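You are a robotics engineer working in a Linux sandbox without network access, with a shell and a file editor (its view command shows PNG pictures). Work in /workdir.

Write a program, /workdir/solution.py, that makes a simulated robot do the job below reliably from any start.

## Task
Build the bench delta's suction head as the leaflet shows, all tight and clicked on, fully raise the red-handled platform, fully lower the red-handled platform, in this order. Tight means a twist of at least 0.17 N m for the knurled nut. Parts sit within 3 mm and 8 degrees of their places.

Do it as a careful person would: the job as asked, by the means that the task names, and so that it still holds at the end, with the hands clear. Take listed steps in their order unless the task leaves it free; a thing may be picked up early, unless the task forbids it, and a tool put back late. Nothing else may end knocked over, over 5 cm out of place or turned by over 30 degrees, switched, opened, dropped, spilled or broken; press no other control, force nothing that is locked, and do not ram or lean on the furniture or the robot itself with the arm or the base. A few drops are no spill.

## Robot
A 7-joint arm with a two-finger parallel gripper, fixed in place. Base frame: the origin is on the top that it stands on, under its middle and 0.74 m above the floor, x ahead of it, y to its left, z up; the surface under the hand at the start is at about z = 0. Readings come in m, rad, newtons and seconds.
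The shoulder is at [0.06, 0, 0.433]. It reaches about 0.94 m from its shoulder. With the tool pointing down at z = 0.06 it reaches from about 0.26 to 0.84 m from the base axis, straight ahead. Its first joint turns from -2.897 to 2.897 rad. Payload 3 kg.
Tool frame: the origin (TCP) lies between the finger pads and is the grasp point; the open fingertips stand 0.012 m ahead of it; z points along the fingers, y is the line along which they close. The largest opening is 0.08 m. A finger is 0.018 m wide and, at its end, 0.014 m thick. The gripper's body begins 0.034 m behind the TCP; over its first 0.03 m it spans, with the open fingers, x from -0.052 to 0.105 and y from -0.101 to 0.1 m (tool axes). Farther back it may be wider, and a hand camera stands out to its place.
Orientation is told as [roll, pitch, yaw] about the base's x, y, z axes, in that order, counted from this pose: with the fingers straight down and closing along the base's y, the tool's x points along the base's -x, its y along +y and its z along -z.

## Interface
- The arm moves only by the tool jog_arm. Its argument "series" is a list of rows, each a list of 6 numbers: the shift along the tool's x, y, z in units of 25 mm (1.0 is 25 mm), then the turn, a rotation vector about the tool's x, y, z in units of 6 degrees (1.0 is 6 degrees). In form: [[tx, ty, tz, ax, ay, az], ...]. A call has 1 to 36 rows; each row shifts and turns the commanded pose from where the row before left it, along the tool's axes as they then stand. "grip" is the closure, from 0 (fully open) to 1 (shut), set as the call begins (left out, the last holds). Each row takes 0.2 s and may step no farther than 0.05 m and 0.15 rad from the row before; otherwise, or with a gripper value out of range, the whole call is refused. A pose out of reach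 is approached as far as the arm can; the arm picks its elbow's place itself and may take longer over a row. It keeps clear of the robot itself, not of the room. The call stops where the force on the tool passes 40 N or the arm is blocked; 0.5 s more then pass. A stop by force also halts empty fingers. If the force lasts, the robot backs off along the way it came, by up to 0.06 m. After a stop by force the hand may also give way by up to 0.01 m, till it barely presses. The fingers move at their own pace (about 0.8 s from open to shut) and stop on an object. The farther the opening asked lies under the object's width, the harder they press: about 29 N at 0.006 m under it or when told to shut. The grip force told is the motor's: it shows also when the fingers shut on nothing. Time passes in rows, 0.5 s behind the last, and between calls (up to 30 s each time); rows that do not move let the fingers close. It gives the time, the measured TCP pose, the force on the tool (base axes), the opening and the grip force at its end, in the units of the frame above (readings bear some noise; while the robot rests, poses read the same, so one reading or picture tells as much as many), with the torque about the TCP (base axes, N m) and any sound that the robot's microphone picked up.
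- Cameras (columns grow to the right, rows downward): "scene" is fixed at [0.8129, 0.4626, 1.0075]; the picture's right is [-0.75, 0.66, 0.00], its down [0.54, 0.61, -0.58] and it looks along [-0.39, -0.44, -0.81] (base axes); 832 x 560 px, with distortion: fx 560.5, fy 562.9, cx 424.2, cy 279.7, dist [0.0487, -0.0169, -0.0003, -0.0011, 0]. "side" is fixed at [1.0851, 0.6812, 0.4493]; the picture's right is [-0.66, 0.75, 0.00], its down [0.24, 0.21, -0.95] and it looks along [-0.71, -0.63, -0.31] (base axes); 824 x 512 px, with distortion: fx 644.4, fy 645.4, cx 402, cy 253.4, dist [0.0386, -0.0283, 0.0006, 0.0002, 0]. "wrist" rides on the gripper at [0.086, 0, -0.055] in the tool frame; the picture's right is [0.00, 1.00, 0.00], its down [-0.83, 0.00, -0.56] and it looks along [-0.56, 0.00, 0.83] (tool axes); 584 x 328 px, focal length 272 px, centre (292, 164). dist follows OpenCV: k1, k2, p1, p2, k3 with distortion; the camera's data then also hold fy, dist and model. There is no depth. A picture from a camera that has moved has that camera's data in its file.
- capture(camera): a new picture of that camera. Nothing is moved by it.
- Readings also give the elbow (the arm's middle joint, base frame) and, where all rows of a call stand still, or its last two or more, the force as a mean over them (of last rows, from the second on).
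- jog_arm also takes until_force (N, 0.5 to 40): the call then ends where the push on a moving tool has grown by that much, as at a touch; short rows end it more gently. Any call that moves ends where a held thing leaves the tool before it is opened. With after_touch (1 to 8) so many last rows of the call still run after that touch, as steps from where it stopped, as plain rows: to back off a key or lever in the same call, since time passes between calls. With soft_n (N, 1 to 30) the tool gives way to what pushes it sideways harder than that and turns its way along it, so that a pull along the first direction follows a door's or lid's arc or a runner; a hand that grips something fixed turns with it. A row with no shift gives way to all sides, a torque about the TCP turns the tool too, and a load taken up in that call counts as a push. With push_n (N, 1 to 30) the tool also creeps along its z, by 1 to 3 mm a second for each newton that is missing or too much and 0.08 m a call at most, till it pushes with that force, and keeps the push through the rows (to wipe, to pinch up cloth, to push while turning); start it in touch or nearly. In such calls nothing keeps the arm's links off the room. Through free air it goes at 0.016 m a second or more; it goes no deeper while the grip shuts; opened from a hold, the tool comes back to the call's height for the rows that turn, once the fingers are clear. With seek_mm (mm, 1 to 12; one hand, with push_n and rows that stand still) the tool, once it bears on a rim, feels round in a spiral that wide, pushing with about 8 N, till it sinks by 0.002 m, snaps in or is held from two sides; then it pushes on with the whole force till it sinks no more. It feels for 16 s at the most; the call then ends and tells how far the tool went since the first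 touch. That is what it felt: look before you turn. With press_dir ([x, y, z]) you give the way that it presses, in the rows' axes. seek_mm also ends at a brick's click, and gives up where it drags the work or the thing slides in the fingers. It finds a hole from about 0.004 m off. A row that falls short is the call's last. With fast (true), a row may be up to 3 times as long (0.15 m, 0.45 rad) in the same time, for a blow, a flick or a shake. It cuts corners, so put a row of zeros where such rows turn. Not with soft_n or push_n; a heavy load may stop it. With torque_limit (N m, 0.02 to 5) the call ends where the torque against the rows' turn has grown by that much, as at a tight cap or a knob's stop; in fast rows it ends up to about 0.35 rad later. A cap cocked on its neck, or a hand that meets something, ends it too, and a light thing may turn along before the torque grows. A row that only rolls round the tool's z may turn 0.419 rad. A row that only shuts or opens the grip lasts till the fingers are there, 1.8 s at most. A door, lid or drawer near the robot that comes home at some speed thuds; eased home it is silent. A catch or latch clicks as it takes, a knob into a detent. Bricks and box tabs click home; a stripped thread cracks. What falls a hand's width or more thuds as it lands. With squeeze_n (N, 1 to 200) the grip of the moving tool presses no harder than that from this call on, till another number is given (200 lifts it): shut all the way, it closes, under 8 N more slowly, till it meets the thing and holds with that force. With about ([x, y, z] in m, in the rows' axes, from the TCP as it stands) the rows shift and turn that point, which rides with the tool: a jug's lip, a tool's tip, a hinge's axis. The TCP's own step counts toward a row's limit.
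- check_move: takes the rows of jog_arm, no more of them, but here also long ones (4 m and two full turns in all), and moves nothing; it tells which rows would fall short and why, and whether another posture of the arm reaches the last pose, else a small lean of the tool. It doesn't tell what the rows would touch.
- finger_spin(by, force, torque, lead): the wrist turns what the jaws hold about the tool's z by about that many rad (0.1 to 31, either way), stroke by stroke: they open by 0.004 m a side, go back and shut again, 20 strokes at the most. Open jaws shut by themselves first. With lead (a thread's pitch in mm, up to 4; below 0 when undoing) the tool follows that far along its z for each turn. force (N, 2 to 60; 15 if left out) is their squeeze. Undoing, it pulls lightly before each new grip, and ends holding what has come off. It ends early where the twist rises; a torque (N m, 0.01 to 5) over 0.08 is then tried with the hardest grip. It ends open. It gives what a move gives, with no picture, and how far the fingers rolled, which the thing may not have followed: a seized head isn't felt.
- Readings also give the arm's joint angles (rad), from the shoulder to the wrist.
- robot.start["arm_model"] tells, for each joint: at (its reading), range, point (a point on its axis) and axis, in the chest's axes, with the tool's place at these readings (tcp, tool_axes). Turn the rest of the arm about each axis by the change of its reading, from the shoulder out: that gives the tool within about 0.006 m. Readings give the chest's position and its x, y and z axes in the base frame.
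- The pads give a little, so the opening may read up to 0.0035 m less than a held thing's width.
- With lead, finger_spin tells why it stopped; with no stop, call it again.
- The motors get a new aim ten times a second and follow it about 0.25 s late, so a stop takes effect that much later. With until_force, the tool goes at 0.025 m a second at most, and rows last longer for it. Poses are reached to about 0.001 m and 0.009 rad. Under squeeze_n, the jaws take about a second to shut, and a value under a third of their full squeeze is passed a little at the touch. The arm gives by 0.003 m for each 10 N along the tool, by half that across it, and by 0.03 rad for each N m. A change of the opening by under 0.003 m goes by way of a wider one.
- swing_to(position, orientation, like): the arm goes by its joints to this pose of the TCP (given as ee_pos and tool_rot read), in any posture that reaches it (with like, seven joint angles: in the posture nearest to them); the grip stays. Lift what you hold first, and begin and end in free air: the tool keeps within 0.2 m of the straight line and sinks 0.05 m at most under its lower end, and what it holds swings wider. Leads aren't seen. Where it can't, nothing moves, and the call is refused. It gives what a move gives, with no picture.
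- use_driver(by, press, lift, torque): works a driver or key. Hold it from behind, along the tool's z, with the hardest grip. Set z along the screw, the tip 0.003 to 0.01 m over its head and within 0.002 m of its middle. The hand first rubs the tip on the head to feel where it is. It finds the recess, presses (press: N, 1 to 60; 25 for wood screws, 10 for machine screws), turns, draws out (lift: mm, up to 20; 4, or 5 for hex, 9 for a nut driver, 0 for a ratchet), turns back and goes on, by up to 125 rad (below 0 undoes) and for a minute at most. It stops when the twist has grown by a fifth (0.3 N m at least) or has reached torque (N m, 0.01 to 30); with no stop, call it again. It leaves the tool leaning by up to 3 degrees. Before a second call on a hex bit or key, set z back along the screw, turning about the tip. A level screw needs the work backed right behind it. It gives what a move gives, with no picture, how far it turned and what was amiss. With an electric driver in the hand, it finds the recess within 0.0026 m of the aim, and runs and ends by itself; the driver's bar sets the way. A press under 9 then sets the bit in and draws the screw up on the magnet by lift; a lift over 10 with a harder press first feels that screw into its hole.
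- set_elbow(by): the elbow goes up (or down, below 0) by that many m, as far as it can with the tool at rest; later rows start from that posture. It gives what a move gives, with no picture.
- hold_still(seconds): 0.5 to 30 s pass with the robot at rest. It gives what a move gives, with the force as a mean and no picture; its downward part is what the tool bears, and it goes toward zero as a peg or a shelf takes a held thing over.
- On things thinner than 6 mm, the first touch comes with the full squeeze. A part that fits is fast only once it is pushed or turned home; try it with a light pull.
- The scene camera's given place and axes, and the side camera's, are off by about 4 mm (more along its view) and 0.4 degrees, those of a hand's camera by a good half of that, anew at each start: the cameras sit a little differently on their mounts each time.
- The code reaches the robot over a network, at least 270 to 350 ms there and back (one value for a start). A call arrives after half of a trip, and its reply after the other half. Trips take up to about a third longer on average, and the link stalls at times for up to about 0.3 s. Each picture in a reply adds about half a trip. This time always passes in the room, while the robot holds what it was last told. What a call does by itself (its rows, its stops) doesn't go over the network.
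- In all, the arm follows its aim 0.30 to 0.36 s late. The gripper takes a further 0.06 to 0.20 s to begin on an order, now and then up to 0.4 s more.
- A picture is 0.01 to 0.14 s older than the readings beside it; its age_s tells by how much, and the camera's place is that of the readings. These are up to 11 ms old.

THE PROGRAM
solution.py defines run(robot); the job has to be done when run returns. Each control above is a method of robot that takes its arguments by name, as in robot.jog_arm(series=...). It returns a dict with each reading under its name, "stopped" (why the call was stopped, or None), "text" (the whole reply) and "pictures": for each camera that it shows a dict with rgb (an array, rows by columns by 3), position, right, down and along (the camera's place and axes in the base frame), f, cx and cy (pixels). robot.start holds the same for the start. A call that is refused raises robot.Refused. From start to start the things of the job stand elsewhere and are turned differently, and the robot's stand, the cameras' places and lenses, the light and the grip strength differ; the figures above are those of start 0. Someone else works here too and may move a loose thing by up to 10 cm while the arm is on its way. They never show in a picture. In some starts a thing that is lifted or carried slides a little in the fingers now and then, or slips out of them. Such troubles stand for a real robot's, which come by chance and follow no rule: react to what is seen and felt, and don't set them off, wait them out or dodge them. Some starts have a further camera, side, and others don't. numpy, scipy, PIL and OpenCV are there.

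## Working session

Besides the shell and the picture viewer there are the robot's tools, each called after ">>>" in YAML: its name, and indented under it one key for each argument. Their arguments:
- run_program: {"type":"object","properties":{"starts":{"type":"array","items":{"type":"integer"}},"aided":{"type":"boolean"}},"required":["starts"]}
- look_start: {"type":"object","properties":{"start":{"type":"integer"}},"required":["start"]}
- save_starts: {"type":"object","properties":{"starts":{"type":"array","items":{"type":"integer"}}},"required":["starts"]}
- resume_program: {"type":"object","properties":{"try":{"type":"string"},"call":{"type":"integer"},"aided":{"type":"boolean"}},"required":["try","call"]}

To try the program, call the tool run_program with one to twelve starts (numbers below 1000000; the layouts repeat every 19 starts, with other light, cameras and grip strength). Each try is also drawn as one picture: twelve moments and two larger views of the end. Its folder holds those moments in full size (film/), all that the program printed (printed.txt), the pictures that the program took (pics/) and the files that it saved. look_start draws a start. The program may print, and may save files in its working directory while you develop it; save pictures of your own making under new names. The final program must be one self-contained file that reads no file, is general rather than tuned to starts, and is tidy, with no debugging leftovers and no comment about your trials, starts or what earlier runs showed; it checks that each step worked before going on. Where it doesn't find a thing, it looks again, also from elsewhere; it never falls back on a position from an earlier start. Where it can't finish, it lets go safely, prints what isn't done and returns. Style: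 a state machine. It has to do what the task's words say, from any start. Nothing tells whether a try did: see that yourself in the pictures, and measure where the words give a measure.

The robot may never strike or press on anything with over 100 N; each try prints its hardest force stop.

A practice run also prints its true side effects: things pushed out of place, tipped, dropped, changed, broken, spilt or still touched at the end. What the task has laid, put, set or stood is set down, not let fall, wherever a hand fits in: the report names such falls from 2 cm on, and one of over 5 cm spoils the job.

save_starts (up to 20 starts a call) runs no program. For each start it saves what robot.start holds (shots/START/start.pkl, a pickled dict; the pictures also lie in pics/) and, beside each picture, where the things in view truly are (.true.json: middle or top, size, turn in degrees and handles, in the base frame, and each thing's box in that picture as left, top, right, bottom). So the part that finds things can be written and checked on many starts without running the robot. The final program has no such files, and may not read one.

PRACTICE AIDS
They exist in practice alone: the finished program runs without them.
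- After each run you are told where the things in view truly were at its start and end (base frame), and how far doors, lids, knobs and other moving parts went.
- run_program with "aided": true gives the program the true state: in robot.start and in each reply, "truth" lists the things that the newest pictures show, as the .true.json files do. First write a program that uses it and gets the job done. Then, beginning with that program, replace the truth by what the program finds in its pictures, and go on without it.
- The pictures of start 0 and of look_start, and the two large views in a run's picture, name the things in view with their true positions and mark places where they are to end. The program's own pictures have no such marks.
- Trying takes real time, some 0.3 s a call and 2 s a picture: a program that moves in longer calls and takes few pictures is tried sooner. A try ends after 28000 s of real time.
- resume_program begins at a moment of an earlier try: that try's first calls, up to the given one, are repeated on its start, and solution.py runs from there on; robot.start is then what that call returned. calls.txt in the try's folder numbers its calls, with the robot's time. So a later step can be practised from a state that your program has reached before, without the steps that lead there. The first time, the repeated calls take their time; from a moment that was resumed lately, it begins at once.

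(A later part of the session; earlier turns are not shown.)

>>> run_program:
  starts: [19004,19008,19011,19014,19015,19016,19018,19001,19002,19003,19007,19010]

```text
start 19004: the program ran to its end; ended at 1687 s after 492 calls; force stops 0; side effects: none; picture: runs/038_start19004/film.png
truly, at the start (base frame, m): bench delta middle [0.36, -0.085, 0.035], turned 90.0 degrees; star gasket middle [0.427, -0.354, 0.023], turned 83.0 degrees; star manifold middle [0.293, -0.337, 0.026], turned 83.0 degrees; brass filter middle [0.516, -0.018, 0.007], turned -55.0 degrees; brass filter middle [0.568, 0.023, 0.007], turned -166.0 degrees; brass filter middle [0.523, 0.101, 0.007], turned 127.0 degrees; blue ejector middle [0.541, 0.152, 0.007], turned -7.0 degrees; knurled nut middle [0.477, 0.199, 0.015], turned -97.0 degrees; knurled nut middle [0.5, 0.32, 0.007], turned 36.0 degrees; knurled nut middle [0.378, 0.166, 0.015], turned 77.0 degrees; knurled nut middle [0.258, 0.214, 0.015], turned 104.0 degrees; small suction cup middle [0.363, 0.309, 0.014], turned 172.0 degrees; small suction cup middle [0.183, 0.208, 0.014], turned 173.0 degrees; small suction cup middle [0.402, 0.219, 0.022], turned 114.0 degrees; white muffler middle [0.54, 0.256, 0.011], turned 5.0 degrees; red-handled platform middle [0.373, -0.085, 0.137], slid to 0.0001 (shut 0.0, open 0.06)
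truly, at the end (base frame, m): bench delta middle [0.36, -0.085, 0.035], turned 90.0 degrees; star gasket middle [0.366, -0.097, 0.14], turned -150.0 degrees; star manifold middle [0.347, -0.086, 0.149], turned 90.0 degrees; brass filter middle [0.386, -0.131, 0.162], turned 81.0 degrees; brass filter middle [0.309, -0.086, 0.162], turned 148.0 degrees; brass filter middle [0.386, -0.04, 0.162], turned 140.0 degrees; blue ejector middle [0.36, -0.085, 0.162], turned 24.0 degrees; knurled nut middle [0.386, -0.13, 0.175], turned -157.0 degrees; knurled nut middle [0.308, -0.085, 0.175], turned -175.0 degrees; knurled nut middle [0.36, -0.085, 0.175], turned 36.0 degrees; knurled nut middle [0.386, -0.04, 0.175], turned 13.0 degrees; small suction cup middle [0.386, -0.13, 0.201], turned 113.0 degrees; small suction cup middle [0.386, -0.04, 0.201], turned -156.0 degrees; small suction cup middle [0.308, -0.085, 0.201], turned -110.0 degrees; white muffler middle [0.36, -0.085, 0.198], turned -100.0 degrees; red-handled platform middle [0.373, -0.085, 0.137], slid to -0.0 (shut 0.0, open 0.06)
truly, parts that move: red-handled platform slides from 0 (shut) to 60 (open) mm: 0.1 at the start, 0 to 60 on the way, -0 at the end
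The job is done.

start 19008: the program ran to its end; ended at 1625 s after 485 calls; force stops 0; side effects: none; picture: runs/038_start19008/film.png
truly, at the start (base frame, m): bench delta middle [0.456, 0.053, 0.035], turned 135.0 degrees; star gasket middle [0.674, -0.073, 0.023], turned 144.0 degrees; star manifold middle [0.648, -0.24, 0.014], turned -145.0 degrees; brass filter middle [0.124, 0.304, 0.007], turned -135.0 degrees; brass filter middle [0.42, 0.245, 0.015], turned -125.0 degrees; brass filter middle [0.446, 0.33, 0.007], turned -152.0 degrees; blue ejector middle [0.571, 0.217, 0.007], turned -144.0 degrees; knurled nut middle [0.338, 0.436, 0.007], turned -24.0 degrees; knurled nut middle [0.344, 0.163, 0.015], turned -180.0 degrees; knurled nut middle [0.214, 0.434, 0.007], turned 29.0 degrees; knurled nut middle [0.482, 0.298, 0.007], turned 155.0 degrees; small suction cup middle [0.287, 0.276, 0.022], turned 94.0 degrees; small suction cup middle [0.349, 0.339, 0.022], turned -176.0 degrees; small suction cup middle [0.265, 0.394, 0.014], turned 5.0 degrees; white muffler middle [0.204, 0.254, 0.019], turned -142.0 degrees; red-handled platform middle [0.465, 0.063, 0.137], slid to 0.0001 (shut 0.0, open 0.06)
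truly, at the end (base frame, m): bench delta middle [0.456, 0.053, 0.035], turned 135.0 degrees; star gasket middle [0.469, 0.05, 0.14], turned -105.0 degrees; star manifold middle [0.446, 0.044, 0.149], turned 135.0 degrees; brass filter middle [0.507, 0.039, 0.162], turned -130.0 degrees; brass filter middle [0.443, 0.104, 0.162], turned -140.0 degrees; brass filter middle [0.42, 0.017, 0.162], turned -136.0 degrees; blue ejector middle [0.456, 0.054, 0.162], turned 170.0 degrees; knurled nut middle [0.506, 0.04, 0.175], turned -12.0 degrees; knurled nut middle [0.456, 0.053, 0.175], turned -97.0 degrees; knurled nut middle [0.419, 0.016, 0.175], turned -3.0 degrees; knurled nut middle [0.443, 0.103, 0.175], turned 139.0 degrees; small suction cup middle [0.419, 0.016, 0.201], turned 63.0 degrees; small suction cup middle [0.506, 0.04, 0.201], turned 109.0 degrees; small suction cup middle [0.443, 0.103, 0.201], turned 32.0 degrees; white muffler middle [0.456, 0.053, 0.198], turned 98.0 degrees; red-handled platform middle [0.466, 0.063, 0.137], slid to -0.0 (shut 0.0, open 0.06)
truly, parts that move: red-handled platform slides from 0 (shut) to 60 (open) mm: 0.1 at the start, 0 to 59.9 on the way, -0 at the end
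PICK: the filter is no longer where it was
The job is done.

start 19011: the program ran to its end; ended at 1752 s after 533 calls; force stops 0; side effects: none; picture: runs/038_start19011/film.png
truly, at the start (base frame, m): bench delta middle [0.527, -0.017, 0.035], turned 135.0 degrees; star gasket middle [0.758, -0.146, 0.023], turned 139.0 degrees; star manifold middle [0.699, -0.297, 0.014], turned -47.0 degrees; brass filter middle [0.244, 0.271, 0.007], turned -21.0 degrees; brass filter middle [0.634, 0.128, 0.007], turned 171.0 degrees; brass filter middle [0.363, 0.37, 0.007], turned 38.0 degrees; blue ejector middle [0.56, 0.163, 0.007], turned -141.0 degrees; knurled nut middle [0.478, 0.26, 0.011], turned -146.0 degrees; knurled nut middle [0.27, 0.346, 0.007], turned 88.0 degrees; knurled nut middle [0.533, 0.238, 0.007], turned -71.0 degrees; knurled nut middle [0.221, 0.206, 0.007], turned 30.0 degrees; small suction cup middle [0.163, 0.197, 0.014], turned -59.0 degrees; small suction cup middle [0.303, 0.109, 0.022], turned 5.0 degrees; small suction cup middle [0.433, 0.354, 0.014], turned 74.0 degrees; white muffler middle [0.385, 0.124, 0.019], turned -100.0 degrees; red-handled platform middle [0.536, -0.008, 0.137], slid to 0.0001 (shut 0.0, open 0.06)
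truly, at the end (base frame, m): bench delta middle [0.527, -0.017, 0.035], turned 135.0 degrees; star gasket middle [0.517, -0.027, 0.14], turned 135.0 degrees; star manifold middle [0.539, -0.021, 0.149], turned -105.0 degrees; brass filter middle [0.489, -0.053, 0.162], turned -37.0 degrees; brass filter middle [0.514, 0.033, 0.162], turned -84.0 degrees; brass filter middle [0.577, -0.031, 0.162], turned -7.0 degrees; blue ejector middle [0.527, -0.017, 0.162], turned -81.0 degrees; knurled nut middle [0.577, -0.031, 0.175], turned 5.0 degrees; knurled nut middle [0.513, 0.033, 0.175], turned 52.0 degrees; knurled nut middle [0.49, -0.054, 0.175], turned -128.0 degrees; knurled nut middle [0.527, -0.017, 0.175], turned -101.0 degrees; small suction cup middle [0.577, -0.031, 0.201], turned -59.0 degrees; small suction cup middle [0.513, 0.033, 0.201], turned 123.0 degrees; small suction cup middle [0.49, -0.054, 0.201], turned -107.0 degrees; white muffler middle [0.527, -0.017, 0.198], turned -132.0 degrees; red-handled platform middle [0.536, -0.008, 0.137], slid to -0.0 (shut 0.0, open 0.06)
truly, parts that move: red-handled platform slides from 0 (shut) to 60 (open) mm: 0.1 at the start, 0 to 60 on the way, -0 at the end
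PICK: the part slipped out of the fingers
The job is done.

start 19014: the program ran to its end; ended at 1819 s after 484 calls; force stops 0; side effects: none; picture: runs/038_start19014/film.png
truly, at the start (base frame, m): bench delta middle [0.435, 0.31, 0.035], turned -180.0 degrees; star gasket middle [0.702, 0.411, 0.023], turned -175.0 degrees; star manifold middle [0.715, 0.277, 0.026], turned -175.0 degrees; brass filter middle [0.433, 0.482, 0.007], turned 8.0 degrees; brass filter middle [0.173, 0.303, 0.015], turned -17.0 degrees; brass filter middle [0.123, 0.333, 0.015], turned 84.0 degrees; blue ejector middle [0.078, 0.424, 0.015], turned -71.0 degrees; knurled nut middle [0.075, 0.277, 0.015], turned -167.0 degrees; knurled nut middle [0.209, 0.489, 0.007], turned 0.0 degrees; knurled nut middle [0.387, 0.47, 0.007], turned 50.0 degrees; knurled nut middle [0.212, 0.437, 0.015], turned 85.0 degrees; small suction cup middle [0.013, 0.297, 0.014], turned -52.0 degrees; small suction cup middle [0.08, 0.363, 0.022], turned 14.0 degrees; small suction cup middle [0.024, 0.399, 0.014], turned 179.0 degrees; white muffler middle [0.238, 0.309, 0.019], turned 110.0 degrees; red-handled platform middle [0.435, 0.323, 0.137], slid to 0.0001 (shut 0.0, open 0.06)
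truly, at the end (base frame, m): bench delta middle [0.435, 0.31, 0.035], turned 180.0 degrees; star gasket middle [0.434, 0.296, 0.141], turned 180.0 degrees; star manifold middle [0.434, 0.297, 0.149], turned 180.0 degrees; brass filter middle [0.48, 0.336, 0.162], turned -22.0 degrees; brass filter middle [0.435, 0.258, 0.162], turned -109.0 degrees; brass filter middle [0.39, 0.336, 0.162], turned 83.0 degrees; blue ejector middle [0.435, 0.311, 0.162], turned -51.0 degrees; knurled nut middle [0.39, 0.336, 0.175], turned 44.0 degrees; knurled nut middle [0.435, 0.258, 0.175], turned -45.0 degrees; knurled nut middle [0.435, 0.31, 0.175], turned 172.0 degrees; knurled nut middle [0.48, 0.336, 0.175], turned 38.0 degrees; small suction cup middle [0.435, 0.258, 0.201], turned 158.0 degrees; small suction cup middle [0.48, 0.336, 0.201], turned -76.0 degrees; small suction cup middle [0.39, 0.336, 0.201], turned 179.0 degrees; white muffler middle [0.435, 0.31, 0.198], turned 127.0 degrees; red-handled platform middle [0.435, 0.323, 0.137], slid to 0.0 (shut 0.0, open 0.06)
truly, parts that move: red-handled platform slides from 0 (shut) to 60 (open) mm: 0.1 at the start, 0 to 60 on the way, 0 at the end
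The job is done.

start 19015: the program ran to its end; ended at 1907 s after 506 calls; force stops 1, the hardest at 40 N; side effects: none; picture: runs/038_start19015/film.png
truly, at the start (base frame, m): bench delta middle [0.31, -0.185, 0.035], turned 90.0 degrees; star gasket middle [0.378, -0.452, 0.023], turned 96.0 degrees; star manifold middle [0.26, -0.542, 0.014], turned 8.0 degrees; brass filter middle [0.431, 0.045, 0.015], turned -22.0 degrees; brass filter middle [0.172, 0.142, 0.007], turned 13.0 degrees; brass filter middle [0.189, 0.238, 0.007], turned 161.0 degrees; blue ejector middle [0.364, 0.166, 0.015], turned 3.0 degrees; knurled nut middle [0.504, 0.079, 0.007], turned 79.0 degrees; knurled nut middle [0.507, 0.175, 0.007], turned -179.0 degrees; knurled nut middle [0.493, 0.017, 0.007], turned 134.0 degrees; knurled nut middle [0.277, 0.155, 0.015], turned 86.0 degrees; small suction cup middle [0.296, 0.018, 0.022], turned -158.0 degrees; small suction cup middle [0.371, 0.031, 0.022], turned -164.0 degrees; small suction cup middle [0.463, -0.097, 0.014], turned 105.0 degrees; white muffler middle [0.432, 0.207, 0.011], turned 97.0 degrees; red-handled platform middle [0.323, -0.185, 0.137], slid to 0.0001 (shut 0.0, open 0.06)
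truly, at the end (base frame, m): bench delta middle [0.31, -0.184, 0.035], turned 90.0 degrees; star gasket middle [0.297, -0.184, 0.141], turned 90.0 degrees; star manifold middle [0.317, -0.195, 0.149], turned -150.0 degrees; brass filter middle [0.335, -0.229, 0.162], turned -54.0 degrees; brass filter middle [0.258, -0.184, 0.162], turned 13.0 degrees; brass filter middle [0.337, -0.139, 0.162], turned 24.0 degrees; blue ejector middle [0.31, -0.185, 0.162], turned 17.0 degrees; knurled nut middle [0.258, -0.184, 0.175], turned -169.0 degrees; knurled nut middle [0.336, -0.229, 0.175], turned 104.0 degrees; knurled nut middle [0.336, -0.139, 0.175], turned 170.0 degrees; knurled nut middle [0.31, -0.184, 0.175], turned -81.0 degrees; small suction cup middle [0.336, -0.139, 0.201], turned -99.0 degrees; small suction cup middle [0.258, -0.184, 0.201], turned -73.0 degrees; small suction cup middle [0.336, -0.229, 0.201], turned -166.0 degrees; white muffler middle [0.31, -0.184, 0.198], turned 97.0 degrees; red-handled platform middle [0.323, -0.184, 0.137], slid to 0.0 (shut 0.0, open 0.06)
truly, parts that move: red-handled platform slides from 0 (shut) to 60 (open) mm: 0.1 at the start, -0 to 60 on the way, 0 at the end
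The job is done.

start 19016: the program ran to its end; ended at 1871 s after 539 calls; force stops 0; side effects: none; picture: runs/038_start19016/film.png
truly, at the start (base frame, m): bench delta middle [0.456, 0.053, 0.035], turned 135.0 degrees; star gasket middle [0.703, -0.093, 0.023], turned 135.0 degrees; star manifold middle [0.607, -0.188, 0.026], turned 135.0 degrees; brass filter middle [0.255, 0.415, 0.007], turned -80.0 degrees; brass filter middle [0.39, 0.335, 0.015], turned 101.0 degrees; brass filter middle [0.196, 0.167, 0.011], turned -140.0 degrees; blue ejector middle [0.445, 0.348, 0.007], turned 46.0 degrees; knurled nut middle [0.51, 0.223, 0.007], turned -144.0 degrees; knurled nut middle [0.3, 0.247, 0.015], turned 31.0 degrees; knurled nut middle [0.32, 0.344, 0.015], turned -84.0 degrees; knurled nut middle [0.355, 0.263, 0.015], turned -151.0 degrees; small suction cup middle [0.225, 0.321, 0.022], turned 50.0 degrees; small suction cup middle [0.138, 0.377, 0.014], turned 73.0 degrees; small suction cup middle [0.176, 0.271, 0.022], turned -49.0 degrees; white muffler middle [0.349, 0.393, 0.011], turned 30.0 degrees; red-handled platform middle [0.465, 0.063, 0.137], slid to 0.0001 (shut 0.0, open 0.06)
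truly, at the end (base frame, m): bench delta middle [0.456, 0.053, 0.035], turned 135.0 degrees; star gasket middle [0.453, 0.065, 0.14], turned 15.0 degrees; star manifold middle [0.453, 0.066, 0.149], turned 15.0 degrees; brass filter middle [0.419, 0.017, 0.162], turned -52.0 degrees; brass filter middle [0.442, 0.104, 0.162], turned 146.0 degrees; brass filter middle [0.507, 0.04, 0.162], turned -24.0 degrees; blue ejector middle [0.456, 0.054, 0.162], turned 77.0 degrees; knurled nut middle [0.506, 0.04, 0.175], turned 77.0 degrees; knurled nut middle [0.456, 0.053, 0.175], turned 56.0 degrees; knurled nut middle [0.443, 0.103, 0.175], turned -130.0 degrees; knurled nut middle [0.419, 0.016, 0.175], turned 179.0 degrees; small suction cup middle [0.419, 0.016, 0.201], turned -24.0 degrees; small suction cup middle [0.506, 0.04, 0.201], turned 44.0 degrees; small suction cup middle [0.443, 0.103, 0.201], turned -33.0 degrees; white muffler middle [0.456, 0.053, 0.198], turned -33.0 degrees; red-handled platform middle [0.465, 0.063, 0.137], slid to -0.0 (shut 0.0, open 0.06)
truly, parts that move: red-handled platform slides from 0 (shut) to 60 (open) mm: 0.1 at the start, -0 to 60 on the way, -0 at the end
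PICK: the nut is no longer where it was
MOUNT: the nut did not go home on its stud
The job is done.

start 19018: the program ran to its end; ended at 1827 s after 503 calls; force stops 0; side effects: none; picture: runs/038_start19018/film.png
truly, at the start (base frame, m): bench delta middle [0.36, -0.185, 0.035], turned 90.0 degrees; star gasket middle [0.43, -0.474, 0.023], turned 85.0 degrees; star manifold middle [0.296, -0.461, 0.026], turned 85.0 degrees; brass filter middle [0.374, 0.08, 0.015], turned -146.0 degrees; brass filter middle [0.412, 0.085, 0.015], turned 136.0 degrees; brass filter middle [0.55, 0.042, 0.007], turned 78.0 degrees; blue ejector middle [0.369, 0.12, 0.015], turned 84.0 degrees; knurled nut middle [0.491, 0.18, 0.01], turned 168.0 degrees; knurled nut middle [0.558, 0.091, 0.007], turned -154.0 degrees; knurled nut middle [0.519, -0.158, 0.007], turned 102.0 degrees; knurled nut middle [0.533, -0.099, 0.007], turned -124.0 degrees; small suction cup middle [0.415, 0.257, 0.014], turned -141.0 degrees; small suction cup middle [0.528, 0.238, 0.014], turned -104.0 degrees; small suction cup middle [0.334, 0.234, 0.014], turned 148.0 degrees; white muffler middle [0.436, 0.132, 0.019], turned 21.0 degrees; red-handled platform middle [0.373, -0.185, 0.137], slid to 0.0001 (shut 0.0, open 0.06)
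truly, at the end (base frame, m): bench delta middle [0.36, -0.185, 0.035], turned 90.0 degrees; star gasket middle [0.367, -0.174, 0.14], turned -30.0 degrees; star manifold middle [0.367, -0.174, 0.149], turned -31.0 degrees; brass filter middle [0.308, -0.185, 0.162], turned -113.0 degrees; brass filter middle [0.386, -0.14, 0.162], turned 111.0 degrees; brass filter middle [0.386, -0.23, 0.162], turned 36.0 degrees; blue ejector middle [0.36, -0.185, 0.162], turned 23.0 degrees; knurled nut middle [0.386, -0.23, 0.175], turned -118.0 degrees; knurled nut middle [0.36, -0.185, 0.175], turned -170.0 degrees; knurled nut middle [0.386, -0.14, 0.175], turned -52.0 degrees; knurled nut middle [0.308, -0.185, 0.175], turned -19.0 degrees; small suction cup middle [0.308, -0.185, 0.201], turned -126.0 degrees; small suction cup middle [0.386, -0.14, 0.201], turned -103.0 degrees; small suction cup middle [0.386, -0.23, 0.201], turned 135.0 degrees; white muffler middle [0.36, -0.185, 0.198], turned -49.0 degrees; red-handled platform middle [0.373, -0.185, 0.137], slid to -0.0 (shut 0.0, open 0.06)
truly, parts that move: red-handled platform slides from 0 (shut) to 60 (open) mm: 0.1 at the start, -0 to 60 on the way, -0 at the end
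The job is done.

start 19001: the program ran to its end; ended at 1810 s after 544 calls; force stops 0; side effects: none; picture: runs/038_start19001/film.png
truly, at the start (base frame, m): bench delta middle [0.31, -0.135, 0.035], turned 90.0 degrees; star gasket middle [0.42, -0.377, 0.023], turned 89.0 degrees; star manifold middle [0.285, -0.374, 0.026], turned 89.0 degrees; brass filter middle [0.5, 0.162, 0.007], turned 110.0 degrees; brass filter middle [0.373, 0.137, 0.015], turned 169.0 degrees; brass filter middle [0.253, 0.214, 0.015], turned 25.0 degrees; blue ejector middle [0.214, 0.288, 0.007], turned -142.0 degrees; knurled nut middle [0.362, 0.205, 0.015], turned -106.0 degrees; knurled nut middle [0.303, 0.293, 0.007], turned 65.0 degrees; knurled nut middle [0.481, 0.286, 0.007], turned -168.0 degrees; knurled nut middle [0.508, 0.115, 0.007], turned -39.0 degrees; small suction cup middle [0.363, 0.278, 0.014], turned 62.0 degrees; small suction cup middle [0.387, 0.075, 0.022], turned 59.0 degrees; small suction cup middle [0.306, 0.076, 0.022], turned -94.0 degrees; white muffler middle [0.25, 0.094, 0.019], turned -76.0 degrees; red-handled platform middle [0.323, -0.135, 0.137], slid to 0.0001 (shut 0.0, open 0.06)
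truly, at the end (base frame, m): bench delta middle [0.31, -0.135, 0.035], turned 90.0 degrees; star gasket middle [0.316, -0.146, 0.14], turned -150.0 degrees; star manifold middle [0.296, -0.135, 0.149], turned 90.0 degrees; brass filter middle [0.336, -0.18, 0.162], turned 5.0 degrees; brass filter middle [0.337, -0.09, 0.162], turned -43.0 degrees; brass filter middle [0.258, -0.135, 0.162], turned -37.0 degrees; blue ejector middle [0.311, -0.135, 0.162], turned 83.0 degrees; knurled nut middle [0.336, -0.18, 0.175], turned 146.0 degrees; knurled nut middle [0.258, -0.135, 0.175], turned -142.0 degrees; knurled nut middle [0.336, -0.09, 0.175], turned 2.0 degrees; knurled nut middle [0.31, -0.135, 0.175], turned 127.0 degrees; small suction cup middle [0.258, -0.135, 0.201], turned -119.0 degrees; small suction cup middle [0.336, -0.18, 0.201], turned 59.0 degrees; small suction cup middle [0.336, -0.09, 0.201], turned -153.0 degrees; white muffler middle [0.31, -0.135, 0.198], turned 3.0 degrees; red-handled platform middle [0.323, -0.135, 0.137], slid to -0.0 (shut 0.0, open 0.06)
truly, parts that move: red-handled platform slides from 0 (shut) to 60 (open) mm: 0.1 at the start, -0 to 60 on the way, -0 at the end
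MOUNT: the muffler did not go home on its stud
The job is done.

start 19002: the program ran to its end; ended at 1922 s after 559 calls; force stops 0; side effects: none; picture: runs/038_start19002/film.png
truly, at the start (base frame, m): bench delta middle [0.31, -0.185, 0.035], turned 90.0 degrees; star gasket middle [0.387, -0.482, 0.023], turned 80.0 degrees; star manifold middle [0.254, -0.458, 0.026], turned 80.0 degrees; brass filter middle [0.24, 0.238, 0.007], turned 46.0 degrees; brass filter middle [0.24, 0.178, 0.008], turned -15.0 degrees; brass filter middle [0.464, -0.088, 0.007], turned 146.0 degrees; blue ejector middle [0.435, -0.018, 0.015], turned -14.0 degrees; knurled nut middle [0.265, 0.007, 0.015], turned -28.0 degrees; knurled nut middle [0.212, 0.0, 0.015], turned -171.0 degrees; knurled nut middle [0.319, 0.219, 0.007], turned 107.0 degrees; knurled nut middle [0.496, -0.029, 0.007], turned 8.0 degrees; small suction cup middle [0.354, 0.094, 0.022], turned -84.0 degrees; small suction cup middle [0.377, 0.215, 0.014], turned -124.0 degrees; small suction cup middle [0.342, 0.028, 0.022], turned 154.0 degrees; white muffler middle [0.431, 0.178, 0.011], turned 36.0 degrees; red-handled platform middle [0.323, -0.185, 0.137], slid to 0.0001 (shut 0.0, open 0.06)
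truly, at the end (base frame, m): bench delta middle [0.31, -0.185, 0.035], turned 90.0 degrees; star gasket middle [0.297, -0.184, 0.14], turned 90.0 degrees; star manifold middle [0.316, -0.197, 0.149], turned -150.0 degrees; brass filter middle [0.257, -0.185, 0.162], turned 40.0 degrees; brass filter middle [0.337, -0.23, 0.162], turned 141.0 degrees; brass filter middle [0.336, -0.14, 0.162], turned -62.0 degrees; blue ejector middle [0.31, -0.184, 0.162], turned -74.0 degrees; knurled nut middle [0.258, -0.185, 0.175], turned -157.0 degrees; knurled nut middle [0.336, -0.23, 0.175], turned -86.0 degrees; knurled nut middle [0.336, -0.14, 0.175], turned 75.0 degrees; knurled nut middle [0.31, -0.185, 0.175], turned -32.0 degrees; small suction cup middle [0.336, -0.23, 0.201], turned -159.0 degrees; small suction cup middle [0.258, -0.185, 0.201], turned 22.0 degrees; small suction cup middle [0.336, -0.14, 0.201], turned 94.0 degrees; white muffler middle [0.31, -0.185, 0.198], turned 49.0 degrees; red-handled platform middle [0.323, -0.185, 0.137], slid to -0.0 (shut 0.0, open 0.06)
truly, parts that move: red-handled platform slides from 0 (shut) to 60 (open) mm: 0.1 at the start, 0 to 60 on the way, -0 at the end
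PICK: the filter is no longer where it was
The job is done.

start 19003: the program ran to its end; ended at 1687 s after 486 calls; force stops 0; side effects: none; picture: runs/038_start19003/film.png
truly, at the start (base frame, m): bench delta middle [0.459, -0.231, 0.035], turned 10.0 degrees; star gasket middle [0.427, -0.49, 0.023], turned 95.0 degrees; star manifold middle [0.307, -0.565, 0.014], turned -83.0 degrees; brass filter middle [0.282, -0.048, 0.015], turned -142.0 degrees; brass filter middle [0.503, 0.171, 0.007], turned -179.0 degrees; brass filter middle [0.5, 0.052, 0.015], turned 3.0 degrees; blue ejector middle [0.31, 0.11, 0.015], turned -136.0 degrees; knurled nut middle [0.419, -0.02, 0.015], turned 153.0 degrees; knurled nut middle [0.27, -0.146, 0.007], turned 43.0 degrees; knurled nut middle [0.36, -0.035, 0.015], turned -90.0 degrees; knurled nut middle [0.551, 0.004, 0.007], turned 82.0 degrees; small suction cup middle [0.313, 0.217, 0.014], turned 59.0 degrees; small suction cup middle [0.456, 0.188, 0.014], turned -156.0 degrees; small suction cup middle [0.487, -0.049, 0.022], turned 105.0 degrees; white muffler middle [0.465, 0.13, 0.011], turned -26.0 degrees; red-handled platform middle [0.461, -0.244, 0.137], slid to 0.0004 (shut 0.0, open 0.06)
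truly, at the end (base frame, m): bench delta middle [0.459, -0.231, 0.035], turned 10.0 degrees; star gasket middle [0.449, -0.24, 0.141], turned 130.0 degrees; star manifold middle [0.472, -0.235, 0.149], turned -110.0 degrees; brass filter middle [0.509, -0.25, 0.162], turned 15.0 degrees; brass filter middle [0.42, -0.264, 0.162], turned 160.0 degrees; brass filter middle [0.451, -0.18, 0.162], turned -63.0 degrees; blue ejector middle [0.459, -0.232, 0.162], turned 138.0 degrees; knurled nut middle [0.419, -0.264, 0.175], turned -179.0 degrees; knurled nut middle [0.508, -0.249, 0.175], turned 31.0 degrees; knurled nut middle [0.451, -0.18, 0.175], turned -111.0 degrees; knurled nut middle [0.459, -0.231, 0.175], turned 47.0 degrees; small suction cup middle [0.451, -0.18, 0.201], turned 52.0 degrees; small suction cup middle [0.508, -0.249, 0.201], turned 155.0 degrees; small suction cup middle [0.419, -0.264, 0.201], turned 175.0 degrees; white muffler middle [0.459, -0.231, 0.198], turned -46.0 degrees; red-handled platform middle [0.461, -0.244, 0.137], slid to 0.0 (shut 0.0, open 0.06)
truly, parts that move: red-handled platform slides from 0 (shut) to 60 (open) mm: 0.4 at the start, -0 to 60 on the way, 0 at the end
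The job is done.

start 19007: the program ran to its end; ended at 1863 s after 515 calls; force stops 0; side effects: none; picture: runs/038_start19007/film.png
truly, at the start (base frame, m): bench delta middle [0.315, 0.194, 0.035], turned 135.0 degrees; star gasket middle [0.587, 0.07, 0.023], turned 130.0 degrees; star manifold middle [0.483, -0.017, 0.026], turned 130.0 degrees; brass filter middle [0.008, 0.34, 0.008], turned 129.0 degrees; brass filter middle [0.139, 0.354, 0.015], turned 133.0 degrees; brass filter middle [0.385, 0.367, 0.007], turned -171.0 degrees; blue ejector middle [0.047, 0.539, 0.007], turned 16.0 degrees; knurled nut middle [0.342, 0.429, 0.007], turned -133.0 degrees; knurled nut middle [0.228, 0.547, 0.007], turned 111.0 degrees; knurled nut middle [0.194, 0.432, 0.015], turned -19.0 degrees; knurled nut middle [0.158, 0.585, 0.007], turned 1.0 degrees; small suction cup middle [-0.001, 0.474, 0.014], turned -90.0 degrees; small suction cup middle [0.075, 0.589, 0.014], turned -174.0 degrees; small suction cup middle [0.113, 0.307, 0.022], turned -107.0 degrees; white muffler middle [0.247, 0.494, 0.011], turned -158.0 degrees; red-handled platform middle [0.324, 0.204, 0.137], slid to 0.0001 (shut 0.0, open 0.06)
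truly, at the end (base frame, m): bench delta middle [0.315, 0.194, 0.035], turned 135.0 degrees; star gasket middle [0.312, 0.207, 0.141], turned 15.0 degrees; star manifold middle [0.305, 0.185, 0.149], turned 135.0 degrees; brass filter middle [0.365, 0.181, 0.162], turned -10.0 degrees; brass filter middle [0.301, 0.244, 0.162], turned 88.0 degrees; brass filter middle [0.278, 0.159, 0.162], turned -142.0 degrees; blue ejector middle [0.314, 0.194, 0.162], turned 30.0 degrees; knurled nut middle [0.315, 0.194, 0.175], turned -36.0 degrees; knurled nut middle [0.278, 0.158, 0.175], turned 14.0 degrees; knurled nut middle [0.365, 0.181, 0.175], turned -26.0 degrees; knurled nut middle [0.301, 0.245, 0.175], turned -35.0 degrees; small suction cup middle [0.301, 0.245, 0.201], turned -90.0 degrees; small suction cup middle [0.278, 0.158, 0.201], turned 49.0 degrees; small suction cup middle [0.365, 0.181, 0.201], turned 147.0 degrees; white muffler middle [0.315, 0.194, 0.198], turned 142.0 degrees; red-handled platform middle [0.324, 0.204, 0.137], slid to 0.0 (shut 0.0, open 0.06)
truly, parts that move: red-handled platform slides from 0 (shut) to 60 (open) mm: 0.1 at the start, -0 to 60 on the way, 0 at the end
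The job is done.

start 19010: the program ran to its end; ended at 1935 s after 487 calls; force stops 0; side effects: none; picture: runs/038_start19010/film.png
truly, at the start (base frame, m): bench delta middle [0.36, -0.235, 0.035], turned 90.0 degrees; star gasket middle [0.444, -0.508, 0.023], turned 98.0 degrees; star manifold middle [0.279, -0.515, 0.014], turned -174.0 degrees; brass filter middle [0.533, -0.119, 0.007], turned -89.0 degrees; brass filter middle [0.42, 0.069, 0.015], turned -5.0 degrees; brass filter middle [0.288, 0.186, 0.007], turned 30.0 degrees; blue ejector middle [0.406, 0.168, 0.007], turned -36.0 degrees; knurled nut middle [0.54, 0.13, 0.007], turned -132.0 degrees; knurled nut middle [0.536, 0.039, 0.007], turned 75.0 degrees; knurled nut middle [0.386, -0.03, 0.015], turned 58.0 degrees; knurled nut middle [0.469, 0.154, 0.007], turned -8.0 degrees; small suction cup middle [0.308, -0.062, 0.022], turned -9.0 degrees; small suction cup middle [0.267, 0.095, 0.022], turned -135.0 degrees; small suction cup middle [0.482, -0.049, 0.022], turned -111.0 degrees; white muffler middle [0.404, 0.021, 0.019], turned 104.0 degrees; red-handled platform middle [0.373, -0.235, 0.137], slid to 0.0001 (shut 0.0, open 0.06)
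truly, at the end (base frame, m): bench delta middle [0.36, -0.235, 0.035], turned 90.0 degrees; star gasket middle [0.367, -0.223, 0.141], turned -30.0 degrees; star manifold middle [0.366, -0.246, 0.149], turned -150.0 degrees; brass filter middle [0.308, -0.235, 0.162], turned 178.0 degrees; brass filter middle [0.387, -0.19, 0.162], turned -67.0 degrees; brass filter middle [0.386, -0.279, 0.162], turned 23.0 degrees; blue ejector middle [0.359, -0.235, 0.162], turned -51.0 degrees; knurled nut middle [0.386, -0.19, 0.176], turned -119.0 degrees; knurled nut middle [0.308, -0.235, 0.176], turned 20.0 degrees; knurled nut middle [0.386, -0.28, 0.176], turned 3.0 degrees; knurled nut middle [0.36, -0.235, 0.176], turned -53.0 degrees; small suction cup middle [0.308, -0.235, 0.202], turned 6.0 degrees; small suction cup middle [0.386, -0.19, 0.202], turned 90.0 degrees; small suction cup middle [0.386, -0.28, 0.202], turned -141.0 degrees; white muffler middle [0.36, -0.235, 0.198], turned 103.0 degrees; red-handled platform middle [0.373, -0.235, 0.137], slid to 0.0004 (shut 0.0, open 0.06)
truly, parts that move: red-handled platform slides from 0 (shut) to 60 (open) mm: 0.1 at the start, -0 to 60 on the way, 0.4 at the end
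TIGHTEN: the nut is not tight on its seat
The job is done.
```

```bash
cd /workdir && ls -l --time-style=full-iso solution.py && python3 -m py_compile solution.py && echo compiles && wc -l solution.py && grep -nE "open\(|truth|imwrite|pickle|\.save\(|np\.load" solution.py; ls -dt --time-style=full-iso -l */ | head; ls -t tries 2>/dev/null | head -15
```

```text
-rw-r--r-- 1 agent agent 108461 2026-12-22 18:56:33.654076380 +0000 solution.py
compiles
2257 solution.py
drwxr-xr-x   2 agent agent 4096 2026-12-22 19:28:28.260815089 +0000 __pycache__/
drwxr-xr-x 180 agent agent 4096 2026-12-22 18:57:57.442730773 +0000 runs/
drwxr-xr-x   9 agent agent 4096 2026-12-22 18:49:14.486705773 +0000 dev/
drwxr-xr-x   2 agent agent 4096 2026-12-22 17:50:26.230537100 +0000 v/
drwxr-xr-x   3 agent agent 4096 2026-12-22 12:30:09.409618415 +0000 src/
drwxr-xr-x  40 agent agent 4096 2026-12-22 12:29:02.929615237 +0000 shots/
drwxr-xr-x   2 agent agent 4096 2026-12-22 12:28:52.041614716 +0000 pics/
drwxr-xr-x   3 agent agent 4096 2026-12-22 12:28:52.039198924 +0000 start0/
```

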